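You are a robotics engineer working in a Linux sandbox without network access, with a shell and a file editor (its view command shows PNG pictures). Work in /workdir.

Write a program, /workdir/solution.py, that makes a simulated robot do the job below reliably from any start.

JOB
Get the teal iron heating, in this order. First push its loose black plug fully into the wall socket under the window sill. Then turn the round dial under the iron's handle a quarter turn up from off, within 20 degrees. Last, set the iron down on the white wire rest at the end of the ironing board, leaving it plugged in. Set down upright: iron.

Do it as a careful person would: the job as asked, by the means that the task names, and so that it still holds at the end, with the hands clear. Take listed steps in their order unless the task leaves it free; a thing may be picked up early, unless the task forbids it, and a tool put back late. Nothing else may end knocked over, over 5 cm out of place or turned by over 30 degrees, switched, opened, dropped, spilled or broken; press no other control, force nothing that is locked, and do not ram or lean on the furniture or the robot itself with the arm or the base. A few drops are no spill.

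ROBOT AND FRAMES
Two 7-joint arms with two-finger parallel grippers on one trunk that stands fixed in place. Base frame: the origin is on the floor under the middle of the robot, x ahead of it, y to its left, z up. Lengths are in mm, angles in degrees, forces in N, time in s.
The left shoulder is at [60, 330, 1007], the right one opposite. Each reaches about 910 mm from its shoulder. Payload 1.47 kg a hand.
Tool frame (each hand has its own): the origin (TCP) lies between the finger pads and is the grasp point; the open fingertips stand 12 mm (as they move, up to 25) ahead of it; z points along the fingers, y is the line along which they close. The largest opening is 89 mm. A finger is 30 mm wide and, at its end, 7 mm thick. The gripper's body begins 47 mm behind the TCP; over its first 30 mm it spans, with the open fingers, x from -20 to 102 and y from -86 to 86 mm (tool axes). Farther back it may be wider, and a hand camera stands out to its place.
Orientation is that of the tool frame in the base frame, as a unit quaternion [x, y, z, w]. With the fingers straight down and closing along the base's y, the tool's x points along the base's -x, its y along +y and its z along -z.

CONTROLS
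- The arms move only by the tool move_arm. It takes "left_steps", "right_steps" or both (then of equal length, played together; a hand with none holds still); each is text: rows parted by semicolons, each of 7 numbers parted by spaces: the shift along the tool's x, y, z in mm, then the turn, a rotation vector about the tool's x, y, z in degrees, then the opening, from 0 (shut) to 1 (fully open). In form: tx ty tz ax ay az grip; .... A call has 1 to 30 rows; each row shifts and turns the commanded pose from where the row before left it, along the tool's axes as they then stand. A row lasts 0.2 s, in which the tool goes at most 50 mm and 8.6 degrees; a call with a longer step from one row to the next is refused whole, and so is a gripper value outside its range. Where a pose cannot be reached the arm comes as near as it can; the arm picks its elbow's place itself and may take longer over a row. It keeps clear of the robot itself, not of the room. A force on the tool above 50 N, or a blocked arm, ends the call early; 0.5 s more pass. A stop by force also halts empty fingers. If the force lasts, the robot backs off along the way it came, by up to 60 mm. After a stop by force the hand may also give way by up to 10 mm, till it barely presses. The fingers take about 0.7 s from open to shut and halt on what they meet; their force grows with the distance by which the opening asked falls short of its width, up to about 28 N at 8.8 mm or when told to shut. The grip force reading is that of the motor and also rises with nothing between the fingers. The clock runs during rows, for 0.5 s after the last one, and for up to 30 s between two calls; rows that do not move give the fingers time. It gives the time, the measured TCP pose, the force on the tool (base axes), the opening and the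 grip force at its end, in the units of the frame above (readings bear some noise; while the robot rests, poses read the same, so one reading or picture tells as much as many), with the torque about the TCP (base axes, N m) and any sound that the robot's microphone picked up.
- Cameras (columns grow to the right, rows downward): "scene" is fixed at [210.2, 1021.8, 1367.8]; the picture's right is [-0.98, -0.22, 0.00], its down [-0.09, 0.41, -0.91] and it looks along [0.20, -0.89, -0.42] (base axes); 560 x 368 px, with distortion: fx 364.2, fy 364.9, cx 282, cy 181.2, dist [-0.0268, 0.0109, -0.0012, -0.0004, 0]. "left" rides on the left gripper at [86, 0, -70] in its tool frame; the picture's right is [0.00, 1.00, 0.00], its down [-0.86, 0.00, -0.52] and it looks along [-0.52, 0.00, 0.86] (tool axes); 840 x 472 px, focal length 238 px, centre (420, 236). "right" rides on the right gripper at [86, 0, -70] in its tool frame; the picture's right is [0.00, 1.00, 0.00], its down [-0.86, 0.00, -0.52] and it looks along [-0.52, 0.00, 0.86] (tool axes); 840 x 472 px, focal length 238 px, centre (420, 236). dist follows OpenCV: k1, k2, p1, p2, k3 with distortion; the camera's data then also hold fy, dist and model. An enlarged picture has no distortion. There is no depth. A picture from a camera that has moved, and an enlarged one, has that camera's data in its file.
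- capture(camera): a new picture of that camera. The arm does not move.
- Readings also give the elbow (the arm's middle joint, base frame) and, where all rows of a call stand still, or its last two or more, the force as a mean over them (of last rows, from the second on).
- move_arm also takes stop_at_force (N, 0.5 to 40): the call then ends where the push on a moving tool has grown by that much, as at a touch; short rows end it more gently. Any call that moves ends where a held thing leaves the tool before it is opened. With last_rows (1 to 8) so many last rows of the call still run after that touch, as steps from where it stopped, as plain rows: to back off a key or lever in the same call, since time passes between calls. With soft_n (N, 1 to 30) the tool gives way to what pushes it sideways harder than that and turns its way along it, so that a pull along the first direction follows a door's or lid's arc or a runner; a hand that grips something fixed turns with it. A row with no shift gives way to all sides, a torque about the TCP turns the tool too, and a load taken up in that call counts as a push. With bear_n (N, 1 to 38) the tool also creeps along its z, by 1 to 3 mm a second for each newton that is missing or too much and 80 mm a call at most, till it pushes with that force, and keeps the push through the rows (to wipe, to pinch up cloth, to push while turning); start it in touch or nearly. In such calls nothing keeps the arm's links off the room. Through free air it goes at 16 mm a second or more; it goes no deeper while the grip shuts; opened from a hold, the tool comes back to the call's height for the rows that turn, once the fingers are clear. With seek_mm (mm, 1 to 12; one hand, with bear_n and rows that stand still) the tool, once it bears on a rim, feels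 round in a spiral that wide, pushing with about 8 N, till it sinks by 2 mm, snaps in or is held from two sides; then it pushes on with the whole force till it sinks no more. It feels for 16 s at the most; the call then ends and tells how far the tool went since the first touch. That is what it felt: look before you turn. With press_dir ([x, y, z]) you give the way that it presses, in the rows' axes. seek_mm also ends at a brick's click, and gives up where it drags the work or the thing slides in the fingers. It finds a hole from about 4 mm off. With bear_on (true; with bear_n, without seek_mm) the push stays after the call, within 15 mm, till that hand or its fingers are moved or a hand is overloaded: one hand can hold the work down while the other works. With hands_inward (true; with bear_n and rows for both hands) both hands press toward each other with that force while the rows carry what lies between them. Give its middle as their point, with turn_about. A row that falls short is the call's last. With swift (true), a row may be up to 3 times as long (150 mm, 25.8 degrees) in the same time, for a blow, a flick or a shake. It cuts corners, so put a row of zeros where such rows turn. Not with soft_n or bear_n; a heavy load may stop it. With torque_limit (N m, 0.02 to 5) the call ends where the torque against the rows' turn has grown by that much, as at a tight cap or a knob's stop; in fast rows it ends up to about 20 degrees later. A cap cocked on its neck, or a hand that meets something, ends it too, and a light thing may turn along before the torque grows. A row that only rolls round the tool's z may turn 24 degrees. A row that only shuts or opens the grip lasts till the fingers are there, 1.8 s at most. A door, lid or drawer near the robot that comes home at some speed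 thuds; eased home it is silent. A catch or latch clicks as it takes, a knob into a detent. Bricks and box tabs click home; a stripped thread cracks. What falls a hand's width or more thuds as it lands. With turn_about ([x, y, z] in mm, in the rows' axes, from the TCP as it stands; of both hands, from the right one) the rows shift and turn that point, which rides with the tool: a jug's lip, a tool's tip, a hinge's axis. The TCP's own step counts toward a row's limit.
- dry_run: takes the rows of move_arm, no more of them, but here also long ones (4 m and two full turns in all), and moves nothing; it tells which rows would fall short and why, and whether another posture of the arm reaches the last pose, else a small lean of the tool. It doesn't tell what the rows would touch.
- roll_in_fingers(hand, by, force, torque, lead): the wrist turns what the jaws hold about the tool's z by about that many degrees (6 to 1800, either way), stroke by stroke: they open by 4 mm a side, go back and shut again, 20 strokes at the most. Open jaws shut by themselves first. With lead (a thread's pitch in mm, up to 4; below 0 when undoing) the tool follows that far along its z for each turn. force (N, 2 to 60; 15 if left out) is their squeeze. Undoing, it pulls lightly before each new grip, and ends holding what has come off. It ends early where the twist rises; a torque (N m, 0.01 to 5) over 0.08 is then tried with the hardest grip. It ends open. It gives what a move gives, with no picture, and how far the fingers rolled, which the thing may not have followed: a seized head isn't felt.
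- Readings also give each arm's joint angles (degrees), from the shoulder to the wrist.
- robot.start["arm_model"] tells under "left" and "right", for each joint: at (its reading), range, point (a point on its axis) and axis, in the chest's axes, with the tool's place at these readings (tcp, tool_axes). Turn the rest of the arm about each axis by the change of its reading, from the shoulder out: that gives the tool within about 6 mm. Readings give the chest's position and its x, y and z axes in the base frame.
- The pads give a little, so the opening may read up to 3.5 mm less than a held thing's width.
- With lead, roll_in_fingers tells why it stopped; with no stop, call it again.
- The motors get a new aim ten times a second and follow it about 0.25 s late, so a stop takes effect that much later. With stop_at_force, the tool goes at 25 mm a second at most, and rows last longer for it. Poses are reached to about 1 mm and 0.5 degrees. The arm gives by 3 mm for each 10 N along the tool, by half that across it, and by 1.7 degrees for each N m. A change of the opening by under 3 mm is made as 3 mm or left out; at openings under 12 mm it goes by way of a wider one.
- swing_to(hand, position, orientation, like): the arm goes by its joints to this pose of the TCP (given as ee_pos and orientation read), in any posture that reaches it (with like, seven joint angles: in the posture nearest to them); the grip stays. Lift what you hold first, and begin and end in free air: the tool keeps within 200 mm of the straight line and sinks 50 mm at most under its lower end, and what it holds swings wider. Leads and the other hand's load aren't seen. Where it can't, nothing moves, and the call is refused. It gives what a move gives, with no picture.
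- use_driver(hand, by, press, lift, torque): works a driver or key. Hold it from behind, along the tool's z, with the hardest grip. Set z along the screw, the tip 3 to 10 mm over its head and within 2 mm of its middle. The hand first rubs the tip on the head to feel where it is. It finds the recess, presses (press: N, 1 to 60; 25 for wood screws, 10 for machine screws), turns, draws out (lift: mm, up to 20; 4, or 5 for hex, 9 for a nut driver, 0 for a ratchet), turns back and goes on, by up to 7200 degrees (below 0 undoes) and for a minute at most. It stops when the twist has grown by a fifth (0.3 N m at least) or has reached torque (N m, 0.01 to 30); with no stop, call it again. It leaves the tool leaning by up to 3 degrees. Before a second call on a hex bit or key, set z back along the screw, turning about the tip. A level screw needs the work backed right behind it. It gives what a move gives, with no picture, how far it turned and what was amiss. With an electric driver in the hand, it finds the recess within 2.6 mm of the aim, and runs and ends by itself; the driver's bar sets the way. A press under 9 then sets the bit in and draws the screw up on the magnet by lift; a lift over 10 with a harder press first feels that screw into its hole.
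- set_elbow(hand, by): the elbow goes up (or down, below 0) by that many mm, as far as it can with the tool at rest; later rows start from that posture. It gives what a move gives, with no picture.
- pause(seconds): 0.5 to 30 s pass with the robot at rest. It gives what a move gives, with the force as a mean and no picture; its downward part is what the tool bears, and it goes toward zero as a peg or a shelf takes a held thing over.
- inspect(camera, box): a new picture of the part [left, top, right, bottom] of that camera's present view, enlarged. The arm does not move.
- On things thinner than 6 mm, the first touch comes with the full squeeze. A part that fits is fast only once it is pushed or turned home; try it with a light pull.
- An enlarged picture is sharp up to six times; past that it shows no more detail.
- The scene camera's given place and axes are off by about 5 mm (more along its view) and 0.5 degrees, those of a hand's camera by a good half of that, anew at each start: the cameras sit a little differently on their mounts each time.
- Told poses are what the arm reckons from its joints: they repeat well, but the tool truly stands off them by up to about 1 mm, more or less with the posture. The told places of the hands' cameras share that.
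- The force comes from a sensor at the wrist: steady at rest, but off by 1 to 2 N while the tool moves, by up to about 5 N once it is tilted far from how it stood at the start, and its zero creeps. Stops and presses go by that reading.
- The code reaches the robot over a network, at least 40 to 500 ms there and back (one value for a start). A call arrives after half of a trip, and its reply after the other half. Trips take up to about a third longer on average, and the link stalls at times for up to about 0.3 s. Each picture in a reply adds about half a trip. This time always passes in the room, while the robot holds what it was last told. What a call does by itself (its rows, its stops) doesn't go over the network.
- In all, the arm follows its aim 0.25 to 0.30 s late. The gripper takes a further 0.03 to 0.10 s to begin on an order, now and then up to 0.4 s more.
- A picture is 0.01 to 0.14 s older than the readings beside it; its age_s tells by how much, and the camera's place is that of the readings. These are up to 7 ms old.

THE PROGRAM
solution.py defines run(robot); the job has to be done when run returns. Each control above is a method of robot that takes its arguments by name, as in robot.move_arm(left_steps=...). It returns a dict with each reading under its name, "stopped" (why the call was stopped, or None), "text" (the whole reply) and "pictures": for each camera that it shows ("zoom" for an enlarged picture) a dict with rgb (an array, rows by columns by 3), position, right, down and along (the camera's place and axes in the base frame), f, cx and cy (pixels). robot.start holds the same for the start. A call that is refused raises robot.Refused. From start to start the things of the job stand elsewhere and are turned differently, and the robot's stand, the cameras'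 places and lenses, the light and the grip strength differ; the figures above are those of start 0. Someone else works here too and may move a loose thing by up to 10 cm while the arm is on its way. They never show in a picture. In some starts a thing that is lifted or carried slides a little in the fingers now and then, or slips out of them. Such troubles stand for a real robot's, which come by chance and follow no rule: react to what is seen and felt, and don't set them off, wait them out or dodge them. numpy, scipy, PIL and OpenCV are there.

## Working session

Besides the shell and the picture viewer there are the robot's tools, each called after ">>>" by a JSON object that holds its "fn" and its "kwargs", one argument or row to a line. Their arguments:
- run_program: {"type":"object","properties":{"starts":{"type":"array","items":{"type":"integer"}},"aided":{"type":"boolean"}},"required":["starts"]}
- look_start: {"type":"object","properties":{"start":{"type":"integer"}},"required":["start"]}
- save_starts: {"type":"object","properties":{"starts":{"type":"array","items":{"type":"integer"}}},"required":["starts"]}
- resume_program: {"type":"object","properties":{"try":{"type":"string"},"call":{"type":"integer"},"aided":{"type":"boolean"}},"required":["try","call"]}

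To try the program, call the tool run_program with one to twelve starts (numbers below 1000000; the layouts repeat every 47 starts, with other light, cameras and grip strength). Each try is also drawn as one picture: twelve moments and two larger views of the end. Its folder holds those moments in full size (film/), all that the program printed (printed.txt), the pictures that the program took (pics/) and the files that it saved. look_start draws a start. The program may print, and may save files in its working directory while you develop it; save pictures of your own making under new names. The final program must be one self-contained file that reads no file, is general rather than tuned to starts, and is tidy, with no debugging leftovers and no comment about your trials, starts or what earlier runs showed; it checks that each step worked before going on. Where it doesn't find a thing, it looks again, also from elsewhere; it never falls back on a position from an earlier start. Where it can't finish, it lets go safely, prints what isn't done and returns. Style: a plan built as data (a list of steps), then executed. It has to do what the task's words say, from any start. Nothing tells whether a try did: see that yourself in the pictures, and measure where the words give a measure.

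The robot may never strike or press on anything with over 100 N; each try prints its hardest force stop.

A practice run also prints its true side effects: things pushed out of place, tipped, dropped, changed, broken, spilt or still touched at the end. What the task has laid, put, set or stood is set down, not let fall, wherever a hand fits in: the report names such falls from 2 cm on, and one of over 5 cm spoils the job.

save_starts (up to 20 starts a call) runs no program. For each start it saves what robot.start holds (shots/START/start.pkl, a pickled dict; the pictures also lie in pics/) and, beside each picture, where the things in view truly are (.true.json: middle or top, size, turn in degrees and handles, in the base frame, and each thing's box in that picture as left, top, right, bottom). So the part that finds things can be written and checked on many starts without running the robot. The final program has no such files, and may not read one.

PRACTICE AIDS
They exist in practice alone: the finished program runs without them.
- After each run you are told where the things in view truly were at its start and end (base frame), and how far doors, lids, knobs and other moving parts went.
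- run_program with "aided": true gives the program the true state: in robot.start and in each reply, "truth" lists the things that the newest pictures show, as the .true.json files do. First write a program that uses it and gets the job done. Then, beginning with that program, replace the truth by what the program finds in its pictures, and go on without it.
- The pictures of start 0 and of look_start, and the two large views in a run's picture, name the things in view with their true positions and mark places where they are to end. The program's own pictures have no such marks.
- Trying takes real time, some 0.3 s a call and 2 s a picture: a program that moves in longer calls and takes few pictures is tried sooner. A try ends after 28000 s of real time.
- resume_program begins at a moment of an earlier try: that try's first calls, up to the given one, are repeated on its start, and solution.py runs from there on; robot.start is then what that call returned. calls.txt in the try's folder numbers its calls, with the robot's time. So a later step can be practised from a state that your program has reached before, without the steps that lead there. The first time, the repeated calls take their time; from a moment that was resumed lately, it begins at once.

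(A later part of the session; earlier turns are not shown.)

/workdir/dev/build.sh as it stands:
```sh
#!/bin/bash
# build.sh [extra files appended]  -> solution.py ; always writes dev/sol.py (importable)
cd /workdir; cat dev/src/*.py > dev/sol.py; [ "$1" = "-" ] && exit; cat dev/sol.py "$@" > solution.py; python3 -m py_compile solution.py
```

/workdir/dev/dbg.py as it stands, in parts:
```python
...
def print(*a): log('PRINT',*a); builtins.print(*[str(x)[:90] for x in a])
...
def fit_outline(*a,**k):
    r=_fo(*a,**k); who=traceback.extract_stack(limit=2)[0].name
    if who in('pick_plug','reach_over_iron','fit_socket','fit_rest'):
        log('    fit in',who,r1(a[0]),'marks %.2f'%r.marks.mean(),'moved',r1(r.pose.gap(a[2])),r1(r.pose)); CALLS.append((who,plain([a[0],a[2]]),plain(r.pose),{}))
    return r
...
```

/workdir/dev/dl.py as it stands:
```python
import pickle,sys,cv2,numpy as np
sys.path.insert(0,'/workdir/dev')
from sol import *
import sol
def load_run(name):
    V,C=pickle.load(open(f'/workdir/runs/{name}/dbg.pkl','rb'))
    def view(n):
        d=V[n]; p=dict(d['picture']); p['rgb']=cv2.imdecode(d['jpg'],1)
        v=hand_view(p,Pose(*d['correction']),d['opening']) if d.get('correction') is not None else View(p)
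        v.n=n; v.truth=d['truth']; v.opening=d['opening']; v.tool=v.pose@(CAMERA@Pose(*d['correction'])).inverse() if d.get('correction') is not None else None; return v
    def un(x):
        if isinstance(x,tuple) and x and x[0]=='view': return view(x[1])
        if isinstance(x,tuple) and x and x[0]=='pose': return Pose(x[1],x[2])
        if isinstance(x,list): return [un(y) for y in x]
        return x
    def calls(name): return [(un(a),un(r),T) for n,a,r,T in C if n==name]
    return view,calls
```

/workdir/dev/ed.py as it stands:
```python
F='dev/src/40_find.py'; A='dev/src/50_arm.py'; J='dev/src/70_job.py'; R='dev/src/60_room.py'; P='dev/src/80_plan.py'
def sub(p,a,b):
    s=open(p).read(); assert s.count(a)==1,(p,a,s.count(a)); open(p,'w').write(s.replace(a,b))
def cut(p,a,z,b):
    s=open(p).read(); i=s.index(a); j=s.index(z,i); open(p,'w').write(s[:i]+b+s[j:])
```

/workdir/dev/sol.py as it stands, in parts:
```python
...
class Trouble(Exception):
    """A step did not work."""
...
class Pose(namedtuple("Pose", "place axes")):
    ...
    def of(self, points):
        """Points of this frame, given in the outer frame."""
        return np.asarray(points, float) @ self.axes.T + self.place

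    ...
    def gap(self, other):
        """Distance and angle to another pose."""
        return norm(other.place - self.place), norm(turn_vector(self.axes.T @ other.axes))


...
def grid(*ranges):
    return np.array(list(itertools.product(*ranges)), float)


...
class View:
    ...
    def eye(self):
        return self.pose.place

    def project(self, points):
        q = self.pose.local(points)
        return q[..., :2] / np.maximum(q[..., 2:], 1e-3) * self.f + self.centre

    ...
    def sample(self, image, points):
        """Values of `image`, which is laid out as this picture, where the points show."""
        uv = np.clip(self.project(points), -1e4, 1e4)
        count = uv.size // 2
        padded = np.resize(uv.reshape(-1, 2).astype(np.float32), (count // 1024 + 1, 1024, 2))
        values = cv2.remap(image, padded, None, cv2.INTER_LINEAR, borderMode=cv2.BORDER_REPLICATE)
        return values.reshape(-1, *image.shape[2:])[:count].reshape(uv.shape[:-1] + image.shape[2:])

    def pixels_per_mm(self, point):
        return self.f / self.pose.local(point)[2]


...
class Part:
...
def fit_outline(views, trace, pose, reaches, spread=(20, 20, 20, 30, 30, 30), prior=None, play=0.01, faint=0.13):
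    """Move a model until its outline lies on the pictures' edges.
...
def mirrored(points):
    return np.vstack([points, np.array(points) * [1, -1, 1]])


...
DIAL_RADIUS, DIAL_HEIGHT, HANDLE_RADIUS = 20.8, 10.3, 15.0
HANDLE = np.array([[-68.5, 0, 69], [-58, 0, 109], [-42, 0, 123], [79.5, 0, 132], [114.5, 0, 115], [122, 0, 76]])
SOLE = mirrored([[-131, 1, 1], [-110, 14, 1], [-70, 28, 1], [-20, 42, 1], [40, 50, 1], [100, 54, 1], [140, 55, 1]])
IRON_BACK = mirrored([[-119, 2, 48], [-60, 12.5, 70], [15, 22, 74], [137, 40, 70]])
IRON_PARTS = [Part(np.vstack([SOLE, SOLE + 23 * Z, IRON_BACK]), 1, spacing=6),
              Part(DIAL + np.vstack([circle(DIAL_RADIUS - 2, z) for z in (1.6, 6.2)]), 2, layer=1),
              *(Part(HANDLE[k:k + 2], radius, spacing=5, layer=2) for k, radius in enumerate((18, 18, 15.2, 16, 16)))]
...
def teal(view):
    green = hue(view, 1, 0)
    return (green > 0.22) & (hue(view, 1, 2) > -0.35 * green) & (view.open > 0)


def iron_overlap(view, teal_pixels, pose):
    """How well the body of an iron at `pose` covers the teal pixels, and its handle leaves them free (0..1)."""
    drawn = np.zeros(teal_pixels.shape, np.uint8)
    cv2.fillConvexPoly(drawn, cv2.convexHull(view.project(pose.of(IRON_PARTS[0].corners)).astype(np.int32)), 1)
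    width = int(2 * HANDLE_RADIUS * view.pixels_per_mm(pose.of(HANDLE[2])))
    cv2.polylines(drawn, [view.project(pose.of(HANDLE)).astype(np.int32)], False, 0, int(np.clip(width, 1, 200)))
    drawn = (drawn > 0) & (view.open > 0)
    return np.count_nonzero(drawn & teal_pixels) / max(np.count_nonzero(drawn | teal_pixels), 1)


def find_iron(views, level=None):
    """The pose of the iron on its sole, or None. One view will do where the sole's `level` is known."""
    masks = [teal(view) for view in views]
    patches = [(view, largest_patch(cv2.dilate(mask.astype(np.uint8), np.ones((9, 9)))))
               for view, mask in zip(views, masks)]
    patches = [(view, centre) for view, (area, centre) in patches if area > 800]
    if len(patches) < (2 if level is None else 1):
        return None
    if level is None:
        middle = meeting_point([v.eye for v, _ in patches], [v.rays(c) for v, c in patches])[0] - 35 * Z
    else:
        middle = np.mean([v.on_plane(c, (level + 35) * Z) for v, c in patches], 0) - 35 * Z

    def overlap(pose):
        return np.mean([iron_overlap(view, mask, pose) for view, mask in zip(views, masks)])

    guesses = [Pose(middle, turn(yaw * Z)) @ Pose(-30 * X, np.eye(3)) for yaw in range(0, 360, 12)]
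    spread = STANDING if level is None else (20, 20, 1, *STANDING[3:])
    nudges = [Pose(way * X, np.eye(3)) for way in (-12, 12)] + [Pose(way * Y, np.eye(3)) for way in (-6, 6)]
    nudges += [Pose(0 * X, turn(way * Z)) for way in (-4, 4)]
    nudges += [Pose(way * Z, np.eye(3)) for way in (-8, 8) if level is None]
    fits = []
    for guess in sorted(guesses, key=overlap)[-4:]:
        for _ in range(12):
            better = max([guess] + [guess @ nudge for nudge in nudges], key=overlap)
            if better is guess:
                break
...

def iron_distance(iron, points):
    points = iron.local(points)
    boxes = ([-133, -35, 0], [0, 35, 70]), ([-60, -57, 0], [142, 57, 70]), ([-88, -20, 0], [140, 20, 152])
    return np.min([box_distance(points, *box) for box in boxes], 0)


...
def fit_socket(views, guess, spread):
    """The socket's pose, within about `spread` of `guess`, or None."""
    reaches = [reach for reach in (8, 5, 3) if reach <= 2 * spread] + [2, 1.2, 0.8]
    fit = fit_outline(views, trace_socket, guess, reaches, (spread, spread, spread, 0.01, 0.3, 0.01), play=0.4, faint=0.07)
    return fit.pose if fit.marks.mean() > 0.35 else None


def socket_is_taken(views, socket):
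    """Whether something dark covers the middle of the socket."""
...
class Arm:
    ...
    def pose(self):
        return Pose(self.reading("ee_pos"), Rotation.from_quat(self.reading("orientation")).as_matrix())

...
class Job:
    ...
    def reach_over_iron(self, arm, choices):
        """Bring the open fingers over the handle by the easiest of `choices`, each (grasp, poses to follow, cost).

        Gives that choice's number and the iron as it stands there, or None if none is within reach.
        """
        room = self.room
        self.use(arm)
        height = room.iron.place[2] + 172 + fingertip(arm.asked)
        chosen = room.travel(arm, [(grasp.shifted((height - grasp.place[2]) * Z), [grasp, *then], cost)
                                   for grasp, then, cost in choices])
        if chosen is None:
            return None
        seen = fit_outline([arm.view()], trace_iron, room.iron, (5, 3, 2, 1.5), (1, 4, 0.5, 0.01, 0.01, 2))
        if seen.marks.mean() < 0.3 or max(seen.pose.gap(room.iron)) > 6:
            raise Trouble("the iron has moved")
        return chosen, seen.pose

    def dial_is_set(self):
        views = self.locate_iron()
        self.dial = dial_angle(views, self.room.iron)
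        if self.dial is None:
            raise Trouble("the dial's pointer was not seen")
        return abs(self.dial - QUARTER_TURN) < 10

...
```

View /workdir/dev/v/a.png

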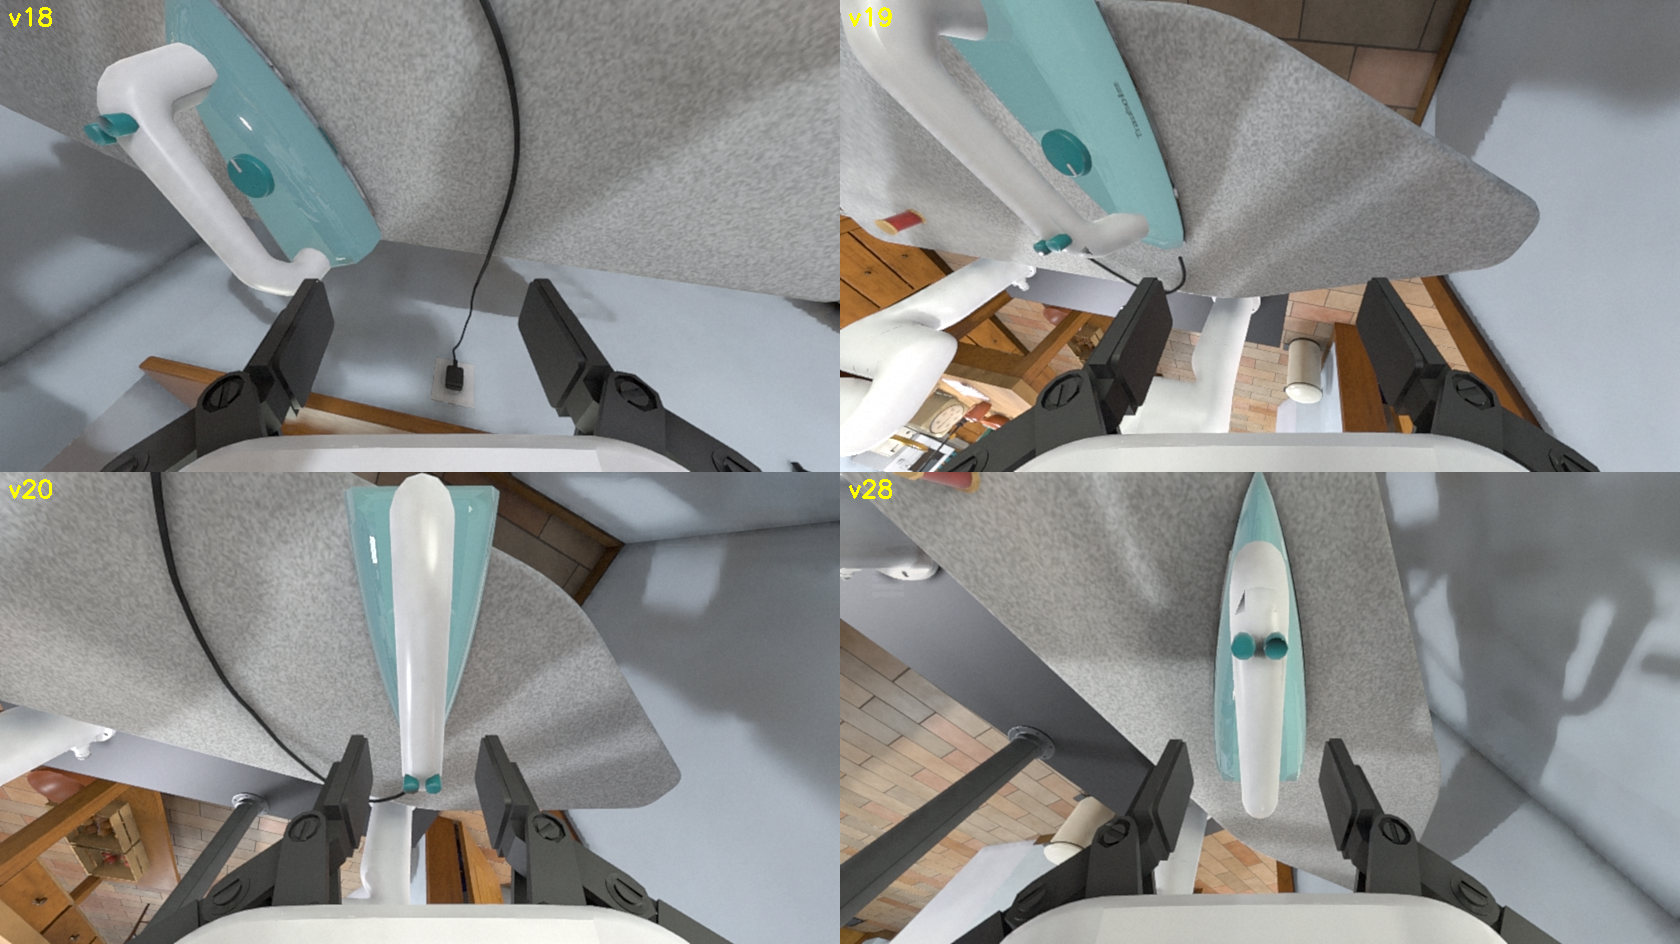

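```bash
cd /workdir && cat > dev/t_over.py <<'E'
import sys,glob,os; sys.path.insert(0,'dev')
from dl import *
for r in sorted(glob.glob('runs/02[67]*')+glob.glob('runs/018*')):
    if not os.path.exists(r+'/dbg.pkl'): continue
    view,calls=load_run(os.path.basename(r))
    for a,res,T in calls('reach_over_iron'):
        v=a[0][0]; m=teal(v); out=[]
        row='%s %s|'%(r[5:],'heel' if (v.tool.axes[:,0]@a[1].axes[:,0])>0 else 'nose')
        for d in (-60,-40,-20,-10,0,10,20,40,60):
            g=a[1]@Pose(d*X,np.eye(3))
            f=fit_outline([v], trace_iron, g, (5, 3, 2, 1.5), (1, 4, 0.5, 0.01, 0.01, 2))
            row+=' %.2f'%(f.marks[f.parts==0].mean())
            if d==0: row+='*'
        # teal outside the body's hull
        row+=' | '
        for d in (-60,-40,-20,-10,0,10,20,40,60):
            g=a[1]@Pose(d*X,np.eye(3))
            drawn=np.zeros(m.shape,np.uint8); cv2.fillConvexPoly(drawn, cv2.convexHull(v.project(g.of(IRON_PARTS[0].corners)).astype(np.int32)), 1)
            mm=cv2.morphologyEx(m.astype(np.uint8),cv2.MORPH_OPEN,np.ones((3,3)))
            n,lab,st,_=cv2.connectedComponentsWithStats(mm); big=np.isin(lab,1+np.flatnonzero(st[1:,4]>300))
            hull=np.zeros(m.shape,np.uint8); cv2.fillConvexPoly(hull,cv2.convexHull(np.argwhere(big)[:,::-1].astype(np.int32)),1)
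            o=v.open>0
            row+=' %.2f'%(((hull&drawn)*o).sum()/((hull|drawn)*o).sum())
            if d==0: row+='*'
        print(row)
E
python3 dev/t_over.py
```

```text
018_start13 heel| 0.05 0.12 0.15 0.13 0.28* 0.28 0.11 0.19 0.09 |  0.36 0.47 0.64 0.75 0.87* 0.80 0.81 0.80 0.78
018_start13 heel| 0.05 0.13 0.16 0.18 0.26* 0.34 0.14 0.07 0.09 |  0.35 0.47 0.65 0.76 0.87* 0.84 0.86 0.85 0.82
018_start17 heel| 0.06 0.12 0.16 0.17 0.24* 0.28 0.02 0.05 0.04 |  0.38 0.49 0.65 0.77 0.84* 0.76 0.76 0.76 0.73
018_start17 nose| 0.06 0.09 0.12 0.16 0.24* 0.25 0.27 0.03 0.07 |  0.55 0.63 0.74 0.80 0.88* 0.89 0.87 0.74 0.61
018_start17 nose| 0.06 0.07 0.14 0.33 0.36* 0.30 0.27 0.14 0.11 |  0.56 0.64 0.75 0.81 0.86* 0.86 0.83 0.72 0.60
018_start18 heel| 0.08 0.12 0.22 0.24 0.32* 0.29 0.27 0.23 0.09 |  0.36 0.47 0.63 0.74 0.86* 0.79 0.80 0.80 0.77
018_start18 heel| 0.07 0.11 0.16 0.21 0.35* 0.42 0.28 0.23 0.13 |  0.33 0.45 0.62 0.73 0.86* 0.87 0.89 0.90 0.87
026_start18 heel| 0.08 0.10 0.19 0.24 0.28* 0.35 0.29 0.26 0.09 |  0.34 0.46 0.63 0.74 0.85* 0.84 0.87 0.87 0.84
026_start18 heel| 0.09 0.15 0.16 0.19 0.34* 0.33 0.30 0.42 0.08 |  0.34 0.45 0.61 0.73 0.85* 0.79 0.80 0.82 0.80
026_start18 heel| 0.09 0.14 0.19 0.28 0.28* 0.41 0.19 0.39 0.10 |  0.34 0.45 0.62 0.73 0.85* 0.85 0.88 0.89 0.86
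026_start18 nose| 0.09 0.09 0.13 0.28 0.29* 0.26 0.25 0.15 0.09 |  0.54 0.62 0.72 0.78 0.84* 0.86 0.84 0.73 0.61
026_start3 heel| 0.06 0.09 0.15 0.12 0.28* 0.38 0.17 0.15 0.07 |  0.34 0.46 0.62 0.74 0.85* 0.82 0.85 0.85 0.82
026_start3 nose| 0.06 0.06 0.12 0.27 0.34* 0.24 0.32 0.10 0.05 |  0.51 0.60 0.69 0.75 0.80* 0.84 0.84 0.75 0.63
026_start3 nose| 0.07 0.07 0.12 0.22 0.38* 0.31 0.28 0.13 0.12 |  0.49 0.57 0.67 0.73 0.79* 0.80 0.80 0.74 0.63
026_start7 heel| 0.03 0.08 0.18 0.19 0.22* 0.45 0.21 0.23 0.06 |  0.36 0.48 0.64 0.76 0.84* 0.77 0.78 0.78 0.76
026_start7 nose| 0.07 0.08 0.13 0.22 0.27* 0.31 0.28 0.18 0.11 |  0.49 0.57 0.67 0.73 0.81* 0.84 0.83 0.76 0.64
026_start7 nose| 0.08 0.08 0.14 0.32 0.39* 0.30 0.33 0.09 0.11 |  0.55 0.63 0.73 0.80 0.85* 0.87 0.84 0.73 0.60
026_start9 nose| 0.05 0.08 0.13 0.28 0.42* 0.24 0.27 0.10 0.15 |  0.52 0.60 0.70 0.76 0.84* 0.86 0.84 0.76 0.63
026_start9 nose| 0.06 0.08 0.14 0.23 0.36* 0.28 0.32 0.14 0.17 |  0.53 0.60 0.71 0.76 0.83* 0.85 0.84 0.76 0.63
026_start9 nose| 0.08 0.09 0.13 0.36 0.45* 0.33 0.31 0.18 0.16 |  0.51 0.59 0.69 0.75 0.83* 0.84 0.84 0.77 0.64
027_start10 heel| 0.03 0.10 0.17 0.16 0.29* 0.33 0.34 0.35 0.07 |  0.34 0.45 0.62 0.73 0.85* 0.83 0.85 0.86 0.84
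027_start10 nose| 0.07 0.11 0.15 0.14 0.24* 0.32 0.26 0.15 0.23 |  0.51 0.59 0.69 0.74 0.80* 0.82 0.82 0.77 0.64
027_start10 nose| 0.07 0.08 0.14 0.15 0.42* 0.38 0.25 0.16 0.08 |  0.52 0.60 0.70 0.77 0.84* 0.86 0.86 0.75 0.62
027_start4 heel| 0.09 0.12 0.19 0.30 0.40* 0.36 0.27 0.18 0.13 |  0.35 0.47 0.62 0.74 0.85* 0.77 0.78 0.79 0.77
027_start4 nose| 0.08 0.06 0.12 0.17 0.41* 0.28 0.32 0.10 0.10 |  0.53 0.61 0.72 0.78 0.85* 0.85 0.84 0.75 0.63
027_start6 heel| 0.06 0.10 0.16 0.16 0.31* 0.31 0.12 0.12 0.09 |  0.34 0.46 0.63 0.75 0.85* 0.82 0.84 0.85 0.82
027_start6 heel| 0.06 0.08 0.15 0.15 0.27* 0.30 0.14 0.15 0.07 |  0.34 0.45 0.62 0.74 0.85* 0.85 0.87 0.88 0.86
027_start6 nose| 0.07 0.10 0.13 0.18 0.22* 0.24 0.28 0.07 0.08 |  0.53 0.61 0.71 0.77 0.82* 0.84 0.83 0.73 0.61
027_start6 nose| 0.07 0.11 0.15 0.19 0.23* 0.22 0.26 0.08 0.09 |  0.53 0.61 0.71 0.76 0.82* 0.84 0.83 0.74 0.61
```

```bash
cd /workdir && cat > dev/t_btn.py <<'E'
import sys,glob,os; sys.path.insert(0,'dev')
from dl import *
spots=grid(np.arange(-80,0,1.),np.arange(-16,17,1.),np.arange(125,165,1.))
tot=0;n=0;V=[]
for r in sorted(glob.glob('runs/02[67]*')+glob.glob('runs/018*')):
    if not os.path.exists(r+'/dbg.pkl'): continue
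    view,calls=load_run(os.path.basename(r))
    for a,res,T in calls('reach_over_iron'):
        v=a[0][0]; m=teal(v).astype(np.float32); V.append((r,v,m,a[1],res))
        dark=m*(v.grey<np.median(v.grey[m>0])*0.85)
        tot=tot+v.sample(dark.astype(np.float32),res.of(spots)); n+=1
s=tot/n
for sg in (-1,1):
    k=(s>0.9*s.max())&(spots[:,1]*sg>0); print(s.max(),k.sum(),spots[k].mean(0),spots[k].min(0),spots[k].max(0))
B=mirrored([spots[(s>0.9*s.max())&(spots[:,1]>0)].mean(0)])
for r,v,m,g,res in V:
    print(r,' '.join('%.1f'%v.sample(m,res.of(B+d*X)).mean() for d in (-100,-80,-60,-40,-20,-12,-8,-4,0,4,8,12,20,40,60,80,100)))
E
python3 dev/t_btn.py
```

```text
1.0 730 [-39.60136986  -8.76712329 141.03561644] [-44. -13. 132.] [-35.  -4. 149.]
1.0 569 [-39.18804921   8.45869947 140.12302285] [-43.   4. 132.] [-35.  13. 147.]
runs/018_start13 0.0 0.0 0.0 0.0 0.0 0.5 1.0 1.0 1.0 1.0 0.2 0.0 0.0 0.0 0.0 0.0 0.0
runs/018_start13 0.0 0.0 0.0 0.0 0.0 0.0 0.7 1.0 1.0 1.0 0.6 0.0 0.0 0.0 0.0 0.0 0.0
runs/018_start17 0.0 0.0 0.0 0.0 0.0 0.5 1.0 1.0 1.0 1.0 0.1 0.0 0.0 0.0 0.0 0.0 0.0
runs/018_start17 0.0 0.0 0.0 0.0 0.0 0.0 0.0 1.0 1.0 1.0 0.0 0.0 0.0 0.0 0.0 0.0 0.0
runs/018_start17 0.0 0.0 0.0 0.0 0.0 0.0 1.0 1.0 1.0 0.0 0.0 0.0 0.0 0.0 0.0 0.0 0.0
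runs/018_start18 0.0 0.0 0.0 0.0 0.0 0.5 1.0 1.0 1.0 1.0 0.6 0.0 0.0 0.0 0.0 0.0 0.0
runs/018_start18 0.0 0.0 0.0 0.0 0.0 0.4 1.0 1.0 1.0 1.0 0.7 0.0 0.0 0.0 0.0 0.0 0.0
runs/026_start18 0.0 0.0 0.0 0.0 0.0 0.4 1.0 1.0 1.0 1.0 0.2 0.0 0.0 0.0 0.0 0.0 0.0
runs/026_start18 0.0 0.0 0.0 0.0 0.0 0.5 1.0 1.0 1.0 1.0 0.3 0.0 0.0 0.0 0.0 0.0 0.0
runs/026_start18 0.0 0.0 0.0 0.0 0.0 0.5 1.0 1.0 1.0 1.0 0.0 0.0 0.0 0.0 0.0 0.0 0.0
runs/026_start18 0.0 0.0 0.0 0.0 0.0 0.0 0.8 1.0 1.0 1.0 0.0 0.0 0.0 0.0 0.0 0.0 0.0
runs/026_start3 0.0 0.0 0.0 0.0 0.0 0.5 1.0 1.0 1.0 1.0 0.0 0.0 0.0 0.0 0.0 0.0 0.0
runs/026_start3 0.0 0.0 0.0 0.0 0.0 0.0 0.0 1.0 1.0 1.0 0.1 0.0 0.0 0.0 0.0 0.0 0.0
runs/026_start3 0.0 0.0 0.0 0.0 0.0 0.0 0.0 1.0 1.0 1.0 0.0 0.0 0.0 0.0 0.0 0.0 0.0
runs/026_start7 0.0 0.0 0.0 0.0 0.0 0.0 0.5 1.0 1.0 1.0 0.5 0.0 0.0 0.0 0.0 0.0 0.0
runs/026_start7 0.0 0.0 0.0 0.0 0.0 0.0 0.0 1.0 1.0 1.0 0.0 0.0 0.0 0.0 0.0 0.0 0.0
runs/026_start7 0.0 0.0 0.0 0.0 0.0 0.0 1.0 1.0 1.0 1.0 0.0 0.0 0.0 0.0 0.0 0.0 0.0
runs/026_start9 0.0 0.0 0.0 0.0 0.0 0.0 0.0 1.0 1.0 1.0 0.0 0.0 0.0 0.0 0.0 0.0 0.0
runs/026_start9 0.0 0.0 0.0 0.0 0.0 0.0 0.0 1.0 1.0 1.0 0.0 0.0 0.0 0.0 0.0 0.0 0.0
runs/026_start9 0.0 0.0 0.0 0.0 0.0 0.0 0.0 1.0 1.0 1.0 0.0 0.0 0.0 0.0 0.0 0.0 0.0
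runs/027_start10 0.0 0.0 0.0 0.0 0.0 0.5 1.0 1.0 1.0 1.0 0.4 0.0 0.0 0.0 0.0 0.0 0.0
runs/027_start10 0.0 0.0 0.0 0.0 0.0 0.0 0.0 1.0 1.0 1.0 0.0 0.0 0.0 0.0 0.0 0.0 0.0
runs/027_start10 0.0 0.0 0.0 0.0 0.0 0.0 0.0 1.0 1.0 1.0 0.0 0.0 0.0 0.0 0.0 0.0 0.0
runs/027_start4 0.0 0.0 0.0 0.0 0.0 0.0 0.0 0.7 1.0 1.0 0.0 0.0 0.0 0.0 0.0 0.0 0.0
runs/027_start4 0.0 0.0 0.0 0.0 0.0 0.0 0.0 0.5 1.0 1.0 0.0 0.0 0.0 0.0 0.0 0.0 0.0
runs/027_start6 0.0 0.0 0.0 0.0 0.0 0.5 1.0 1.0 1.0 1.0 0.0 0.0 0.0 0.0 0.0 0.0 0.0
runs/027_start6 0.0 0.0 0.0 0.0 0.0 0.4 1.0 1.0 1.0 1.0 0.0 0.0 0.0 0.0 0.0 0.0 0.0
runs/027_start6 0.0 0.0 0.0 0.0 0.0 0.0 0.0 1.0 1.0 1.0 0.0 0.0 0.0 0.0 0.0 0.0 0.0
runs/027_start6 0.0 0.0 0.0 0.0 0.0 0.0 0.0 0.7 1.0 1.0 0.0 0.0 0.0 0.0 0.0 0.0 0.0
```

```bash
cd /workdir && python3 - <<'E'
import sys; sys.path.insert(0,'dev')
from ed import *
# back to the nested overlap: it is only needed there
cut(F,'def iron_overlap(','def find_iron(','')
cut(F,'    def overlap(pose):','    guesses = [Pose(middle','''    def overlap(pose):
        """How well the body covers the teal pixels, and the handle leaves them free."""
        total = 0
        for view, mask in zip(views, masks):
            drawn = np.zeros(mask.shape, np.uint8)
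            cv2.fillConvexPoly(drawn, cv2.convexHull(view.project(pose.of(IRON_PARTS[0].corners)).astype(np.int32)), 1)
            width = int(2 * HANDLE_RADIUS * view.pixels_per_mm(pose.of(HANDLE[2])))
            cv2.polylines(drawn, [view.project(pose.of(HANDLE)).astype(np.int32)], False, 0, int(np.clip(width, 1, 200)))
            drawn = (drawn > 0) & (view.open > 0)
            total += np.count_nonzero(drawn & mask) / max(np.count_nonzero(drawn | mask), 1)
        return total / len(views)

''')
sub(F,'''def iron_distance(iron, points):''','''def fit_iron_from_above(view, expected):
    """The iron's pose from just over its handle, or None if its outline and its teal buttons are not as expected."""
    fit = fit_outline([view], trace_iron, expected, (5, 3, 2, 1.5), (1, 4, 0.5, 0.01, 0.01, 2))
    buttons = view.sample(teal(view).astype(np.float32), fit.pose.of(BUTTONS)).mean()
    return fit.pose if fit.marks.mean() > 0.2 and buttons > 0.4 and max(fit.pose.gap(expected)) < 6 else None


def iron_distance(iron, points):''')
sub(F,'''SOLE = mirrored(''','''BUTTONS = grid([-44, -40, -36], [-8.6, 8.6], [140.5])
SOLE = mirrored(''')
cut(J,'        seen = fit_outline([arm.view()], trace_iron','    def dial_is_set','''        seen = fit_iron_from_above(arm.view(), room.iron)
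        if seen is None:
            raise Trouble("the iron has moved")
        return chosen, seen

''')
sub(F,'return fit.pose if fit.marks.mean() > 0.35 else None\n\n\ndef socket_is_taken','return fit.pose if fit.marks.mean() > 0.3 else None\n\n\ndef socket_is_taken')
sub('dev/dbg.py',"who in('pick_plug','reach_over_iron',","who in('pick_plug','fit_iron_from_above',")
E
dev/build.sh dev/dbg.py && grep -h "fit in fit_socket" runs/02[67]*/log.txt | sed 's/.*marks \([0-9.]*\).*/\1/' | sort -n | head -20 | tr '\n' ' '
```

```text
0.33 0.49 0.51 0.51 0.52 0.53 0.54 0.54 0.56 0.56 0.58 0.60 0.60 0.63 0.63 0.65 0.66 0.67 0.69 0.71 
```

>>> {"fn": "run_program", "kwargs": {
  "starts": [15,19,63,47,49,52],
  "aided": true
}}

```text
start 15: the program ran to its end; ended at 301 s after 186 calls; force stops 0; side effects: none; picture: runs/032_start15/film.png
truly, at the start (base frame, mm): iron plug middle [498.0, 42.0, 899.0], turned 101.0 degrees; socket middle [909.0, 0.0, 900.0], turned -90.0 degrees; iron heat dial middle [445.0, -260.0, 958.0], turned to 0.0 degrees (shut 0.0, open 270.0); iron middle [434.0, -250.0, 955.0], turned -42.0 degrees; ironing board iron rest top [400.0, 479.0, 860.0], turned -90.0 degrees; red thread reel middle [300.0, 220.0, 899.0], turned 180.0 degrees; iron cord middle [538.0, -69.0, 859.0]; ironing board middle [400.0, -80.0, 439.0], turned -90.0 degrees
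truly, at the end (base frame, mm): iron plug middle [895.0, 0.0, 900.0], turned -90.0 degrees; socket middle [909.0, 0.0, 900.0], turned -90.0 degrees; iron heat dial middle [386.0, 484.0, 940.0], turned to 90.0 degrees (shut 0.0, open 270.0); iron middle [401.0, 485.0, 936.0], turned -180.0 degrees; ironing board iron rest top [400.0, 479.0, 860.0], turned -90.0 degrees; red thread reel middle [300.0, 220.0, 899.0], turned 180.0 degrees; fuse box lid middle [450.0, -791.0, 1394.0], turned to -0.0 degrees (shut 0.0, open 115.0)
truly, parts that move: iron heat dial turns from 0 (shut) to 270 (open) degrees: 0 at the start, 0 to 90.9 on the way, 90 at the end; fuse box lid turns from 0 (shut) to 115 (open) degrees: -0 at the start, -0 to -0 on the way, -0 at the end; thread wax drawer slides from 0 (shut) to 120 (open) mm: 0 at the start, 0 to 0 on the way, 0 at the end; thimble drawer slides from 0 (shut) to 120 (open) mm: 0 at the start, 0 to 0 on the way, 0 at the end
Done: the iron is plugged in, turned up a quarter turn and on its rest.

start 19: the program ran to its end; ended at 274 s after 167 calls; force stops 0; side effects: none; picture: runs/032_start19/film.png
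truly, at the start (base frame, mm): iron plug middle [462.0, 163.0, 899.0], turned -40.0 degrees; socket middle [859.0, 50.0, 900.0], turned -90.0 degrees; iron heat dial middle [411.0, -76.0, 958.0], turned to 0.0 degrees (shut 0.0, open 270.0); iron middle [420.0, -88.0, 955.0], turned 127.0 degrees; ironing board iron rest top [350.0, 529.0, 860.0], turned -90.0 degrees; red thread reel middle [250.0, 270.0, 899.0], turned 180.0 degrees; ironing board middle [350.0, -30.0, 439.0], turned -90.0 degrees
truly, at the end (base frame, mm): iron plug middle [845.0, 50.0, 900.0], turned -90.0 degrees; socket middle [859.0, 50.0, 900.0], turned -90.0 degrees; iron heat dial middle [334.0, 535.0, 940.0], turned to 89.9 degrees (shut 0.0, open 270.0); iron middle [349.0, 535.0, 936.0], turned 180.0 degrees; fuse box lid middle [400.0, -741.0, 1394.0], turned to -0.0 degrees (shut 0.0, open 115.0); red thread reel middle [250.0, 270.0, 899.0], turned 180.0 degrees
truly, parts that move: iron heat dial turns from 0 (shut) to 270 (open) degrees: 0 at the start, 0 to 89.9 on the way, 89.9 at the end; thread wax drawer slides from 0 (shut) to 120 (open) mm: 0 at the start, 0 to 0 on the way, 0 at the end; thimble drawer slides from 0 (shut) to 120 (open) mm: 0 at the start, 0 to 0 on the way, 0 at the end; fuse box lid turns from 0 (shut) to 115 (open) degrees: -0 at the start, -0 to -0 on the way, -0 at the end
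Done: the iron is plugged in, turned up a quarter turn and on its rest.

start 63: the program ran to its end; ended at 1180 s after 626 calls; force stops 0; side effects: none; picture: runs/032_start63/film.png
truly, at the start (base frame, mm): iron plug middle [498.0, 72.0, 901.0], turned -147.0 degrees; socket middle [909.0, 0.0, 900.0], turned -90.0 degrees; iron heat dial middle [444.0, -199.0, 958.0], turned to 0.0 degrees (shut 0.0, open 270.0); iron middle [438.0, -185.0, 955.0], turned -64.0 degrees; ironing board iron rest top [400.0, 479.0, 860.0], turned -90.0 degrees; red thread reel middle [300.0, 220.0, 899.0], turned 180.0 degrees
truly, at the end (base frame, mm): iron plug middle [895.0, 0.0, 900.0], turned 90.0 degrees; socket middle [909.0, 0.0, 900.0], turned -90.0 degrees; iron heat dial middle [388.0, 485.0, 940.0], turned to 90.0 degrees (shut 0.0, open 270.0); iron middle [403.0, 485.0, 937.0], turned 180.0 degrees; ironing board iron rest top [400.0, 479.0, 860.0], turned -90.0 degrees; red thread reel middle [300.0, 220.0, 899.0], turned 180.0 degrees
truly, parts that move: iron heat dial turns from 0 (shut) to 270 (open) degrees: 0 at the start, 0 to 90 on the way, 90 at the end; thread wax drawer slides from 0 (shut) to 120 (open) mm: 0 at the start, 0 to 0 on the way, 0 at the end; thimble drawer slides from 0 (shut) to 120 (open) mm: 0 at the start, 0 to 0 on the way, 0 at the end
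push the plug fully into the socket: the plug keeps shifting in the fingers
push the plug fully into the socket: the fingers did not close on the plug
push the plug fully into the socket: stopped in row 1 (left hand): the force on the tool c
push the plug fully into the socket: the plug keeps shifting in the fingers
push the plug fully into the socket: stopped in row 1 (left hand): the force on the tool c
Done: the iron is plugged in, turned up a quarter turn and on its rest.

start 47: the program ran to its end; ended at 394 s after 205 calls; force stops 0; side effects: none; picture: runs/032_start47/film.png
truly, at the start (base frame, mm): iron plug middle [529.0, 107.0, 899.0], turned 109.0 degrees; socket middle [859.0, 50.0, 900.0], turned -90.0 degrees; iron heat dial middle [390.0, -84.0, 958.0], turned to 0.0 degrees (shut 0.0, open 270.0); iron middle [396.0, -98.0, 955.0], turned 112.0 degrees; ironing board iron rest top [350.0, 529.0, 860.0], turned -90.0 degrees; red thread reel middle [250.0, 270.0, 899.0], turned 180.0 degrees; ironing board middle [350.0, -30.0, 439.0], turned -90.0 degrees
truly, at the end (base frame, mm): iron plug middle [844.0, 50.0, 900.0], turned -91.0 degrees; socket middle [859.0, 50.0, 900.0], turned -90.0 degrees; iron heat dial middle [334.0, 535.0, 940.0], turned to 90.1 degrees (shut 0.0, open 270.0); iron middle [349.0, 536.0, 936.0], turned 180.0 degrees; ironing board iron rest top [350.0, 529.0, 860.0], turned -90.0 degrees; fuse box lid middle [400.0, -741.0, 1394.0], turned to -0.0 degrees (shut 0.0, open 115.0); red thread reel middle [250.0, 270.0, 899.0], turned 180.0 degrees; pantry lamp switch middle [180.0, -816.0, 1150.0], turned to 9.0 degrees (shut -9.0, open 9.0); kitchen lamp switch middle [150.0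, -816.0, 1150.0], turned to 9.0 degrees (shut -9.0, open 9.0); work table lamp switch middle [120.0, -816.0, 1150.0], turned to 9.0 degrees (shut -9.0, open 9.0)
truly, parts that move: iron heat dial turns from 0 (shut) to 270 (open) degrees: 0 at the start, 0 to 90.4 on the way, 90.1 at the end; fuse box lid turns from 0 (shut) to 115 (open) degrees: -0 at the start, -0 to -0 on the way, -0 at the end; pantry lamp switch turns from -9 (shut) to 9 (open) degrees: 9 at the start, 9 to 9 on the way, 9 at the end; kitchen lamp switch turns from -9 (shut) to 9 (open) degrees: 9 at the start, 9 to 9 on the way, 9 at the end; work table lamp switch turns from -9 (shut) to 9 (open) degrees: 9 at the start, 9 to 9 on the way, 9 at the end; thread wax drawer slides from 0 (shut) to 120 (open) mm: 0 at the start, 0 to 0 on the way, 0 at the end; thimble drawer slides from 0 (shut) to 120 (open) mm: 0 at the start, 0 to 0 on the way, 0 at the end
Done: the iron is plugged in, turned up a quarter turn and on its rest.

start 49: the program ran to its end; ended at 250 s after 159 calls; force stops 0; side effects: none; picture: runs/032_start49/film.png
truly, at the start (base frame, mm): iron plug middle [521.0, 123.0, 900.0], turned 27.0 degrees; socket middle [859.0, 50.0, 900.0], turned -90.0 degrees; iron heat dial middle [394.0, -160.0, 958.0], turned to 0.0 degrees (shut 0.0, open 270.0); iron middle [409.0, -163.0, 955.0], turned 170.0 degrees; ironing board iron rest top [350.0, 529.0, 860.0], turned -90.0 degrees; red thread reel middle [250.0, 270.0, 899.0], turned 180.0 degrees
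truly, at the end (base frame, mm): iron plug middle [846.0, 49.0, 900.0], turned -90.0 degrees; socket middle [859.0, 50.0, 900.0], turned -90.0 degrees; iron heat dial middle [333.0, 535.0, 940.0], turned to 89.9 degrees (shut 0.0, open 270.0); iron middle [348.0, 535.0, 936.0], turned -180.0 degrees; fuse box lid middle [400.0, -741.0, 1394.0], turned to -0.0 degrees (shut 0.0, open 115.0); red thread reel middle [250.0, 270.0, 899.0], turned 180.0 degrees; pantry lamp switch middle [180.0, -816.0, 1150.0], turned to 9.0 degrees (shut -9.0, open 9.0); kitchen lamp switch middle [150.0, -816.0, 1150.0], turned to 9.0 degrees (shut -9.0, open 9.0); work table lamp switch middle [120.0, -816.0, 1150.0], turned to 9.0 degrees (shut -9.0, open 9.0)
truly, parts that move: iron heat dial turns from 0 (shut) to 270 (open) degrees: 0 at the start, 0 to 89.9 on the way, 89.9 at the end; fuse box lid turns from 0 (shut) to 115 (open) degrees: -0 at the start, -0 to -0 on the way, -0 at the end; thread wax drawer slides from 0 (shut) to 120 (open) mm: 0 at the start, 0 to 0 on the way, 0 at the end; thimble drawer slides from 0 (shut) to 120 (open) mm: 0 at the start, 0 to 0 on the way, 0 at the end; pantry lamp switch turns from -9 (shut) to 9 (open) degrees: 9 at the start, 9 to 9 on the way, 9 at the end; kitchen lamp switch turns from -9 (shut) to 9 (open) degrees: 9 at the start, 9 to 9 on the way, 9 at the end; work table lamp switch turns from -9 (shut) to 9 (open) degrees: 9 at the start, 9 to 9 on the way, 9 at the end
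Done: the iron is plugged in, turned up a quarter turn and on its rest.

start 52: the program ran to its end; ended at 353 s after 168 calls; force stops 0; side effects: none; picture: runs/032_start52/film.png
truly, at the start (base frame, mm): iron plug middle [452.0, 189.0, 899.0], turned 174.0 degrees; socket middle [909.0, 50.0, 900.0], turned -90.0 degrees; iron heat dial middle [429.0, -113.0, 958.0], turned to 0.0 degrees (shut 0.0, open 270.0); iron middle [415.0, -108.0, 955.0], turned -19.0 degrees; ironing board iron rest top [400.0, 529.0, 860.0], turned -90.0 degrees; ironing board middle [400.0, -30.0, 439.0], turned -90.0 degrees; red thread reel middle [300.0, 270.0, 899.0], turned -180.0 degrees; iron cord middle [259.0, 214.0, 855.0]
truly, at the end (base frame, mm): iron plug middle [895.0, 50.0, 900.0], turned -89.0 degrees; socket middle [909.0, 50.0, 900.0], turned -90.0 degrees; iron heat dial middle [385.0, 533.0, 940.0], turned to 90.0 degrees (shut 0.0, open 270.0); iron middle [400.0, 533.0, 936.0], turned -180.0 degrees; ironing board iron rest top [400.0, 529.0, 860.0], turned -90.0 degrees; red thread reel middle [300.0, 270.0, 899.0], turned -180.0 degrees; pantry lamp switch middle [230.0, -816.0, 1150.0], turned to 9.0 degrees (shut -9.0, open 9.0); kitchen lamp switch middle [200.0, -816.0, 1150.0], turned to 9.0 degrees (shut -9.0, open 9.0); work table lamp switch middle [170.0, -816.0, 1150.0], turned to 9.0 degrees (shut -9.0, open 9.0)
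truly, parts that move: iron heat dial turns from 0 (shut) to 270 (open) degrees: 0 at the start, 0 to 90.3 on the way, 90 at the end; fuse box lid turns from 0 (shut) to 115 (open) degrees: -0 at the start, -0 to -0 on the way, -0 at the end; pantry lamp switch turns from -9 (shut) to 9 (open) degrees: 9 at the start, 9 to 9 on the way, 9 at the end; kitchen lamp switch turns from -9 (shut) to 9 (open) degrees: 9 at the start, 9 to 9 on the way, 9 at the end; work table lamp switch turns from -9 (shut) to 9 (open) degrees: 9 at the start, 9 to 9 on the way, 9 at the end; thread wax drawer slides from 0 (shut) to 120 (open) mm: 0 at the start, 0 to 0 on the way, 0 at the end; thimble drawer slides from 0 (shut) to 120 (open) mm: 0 at the start, 0 to 0 on the way, 0 at the end
Done: the iron is plugged in, turned up a quarter turn and on its rest.
```

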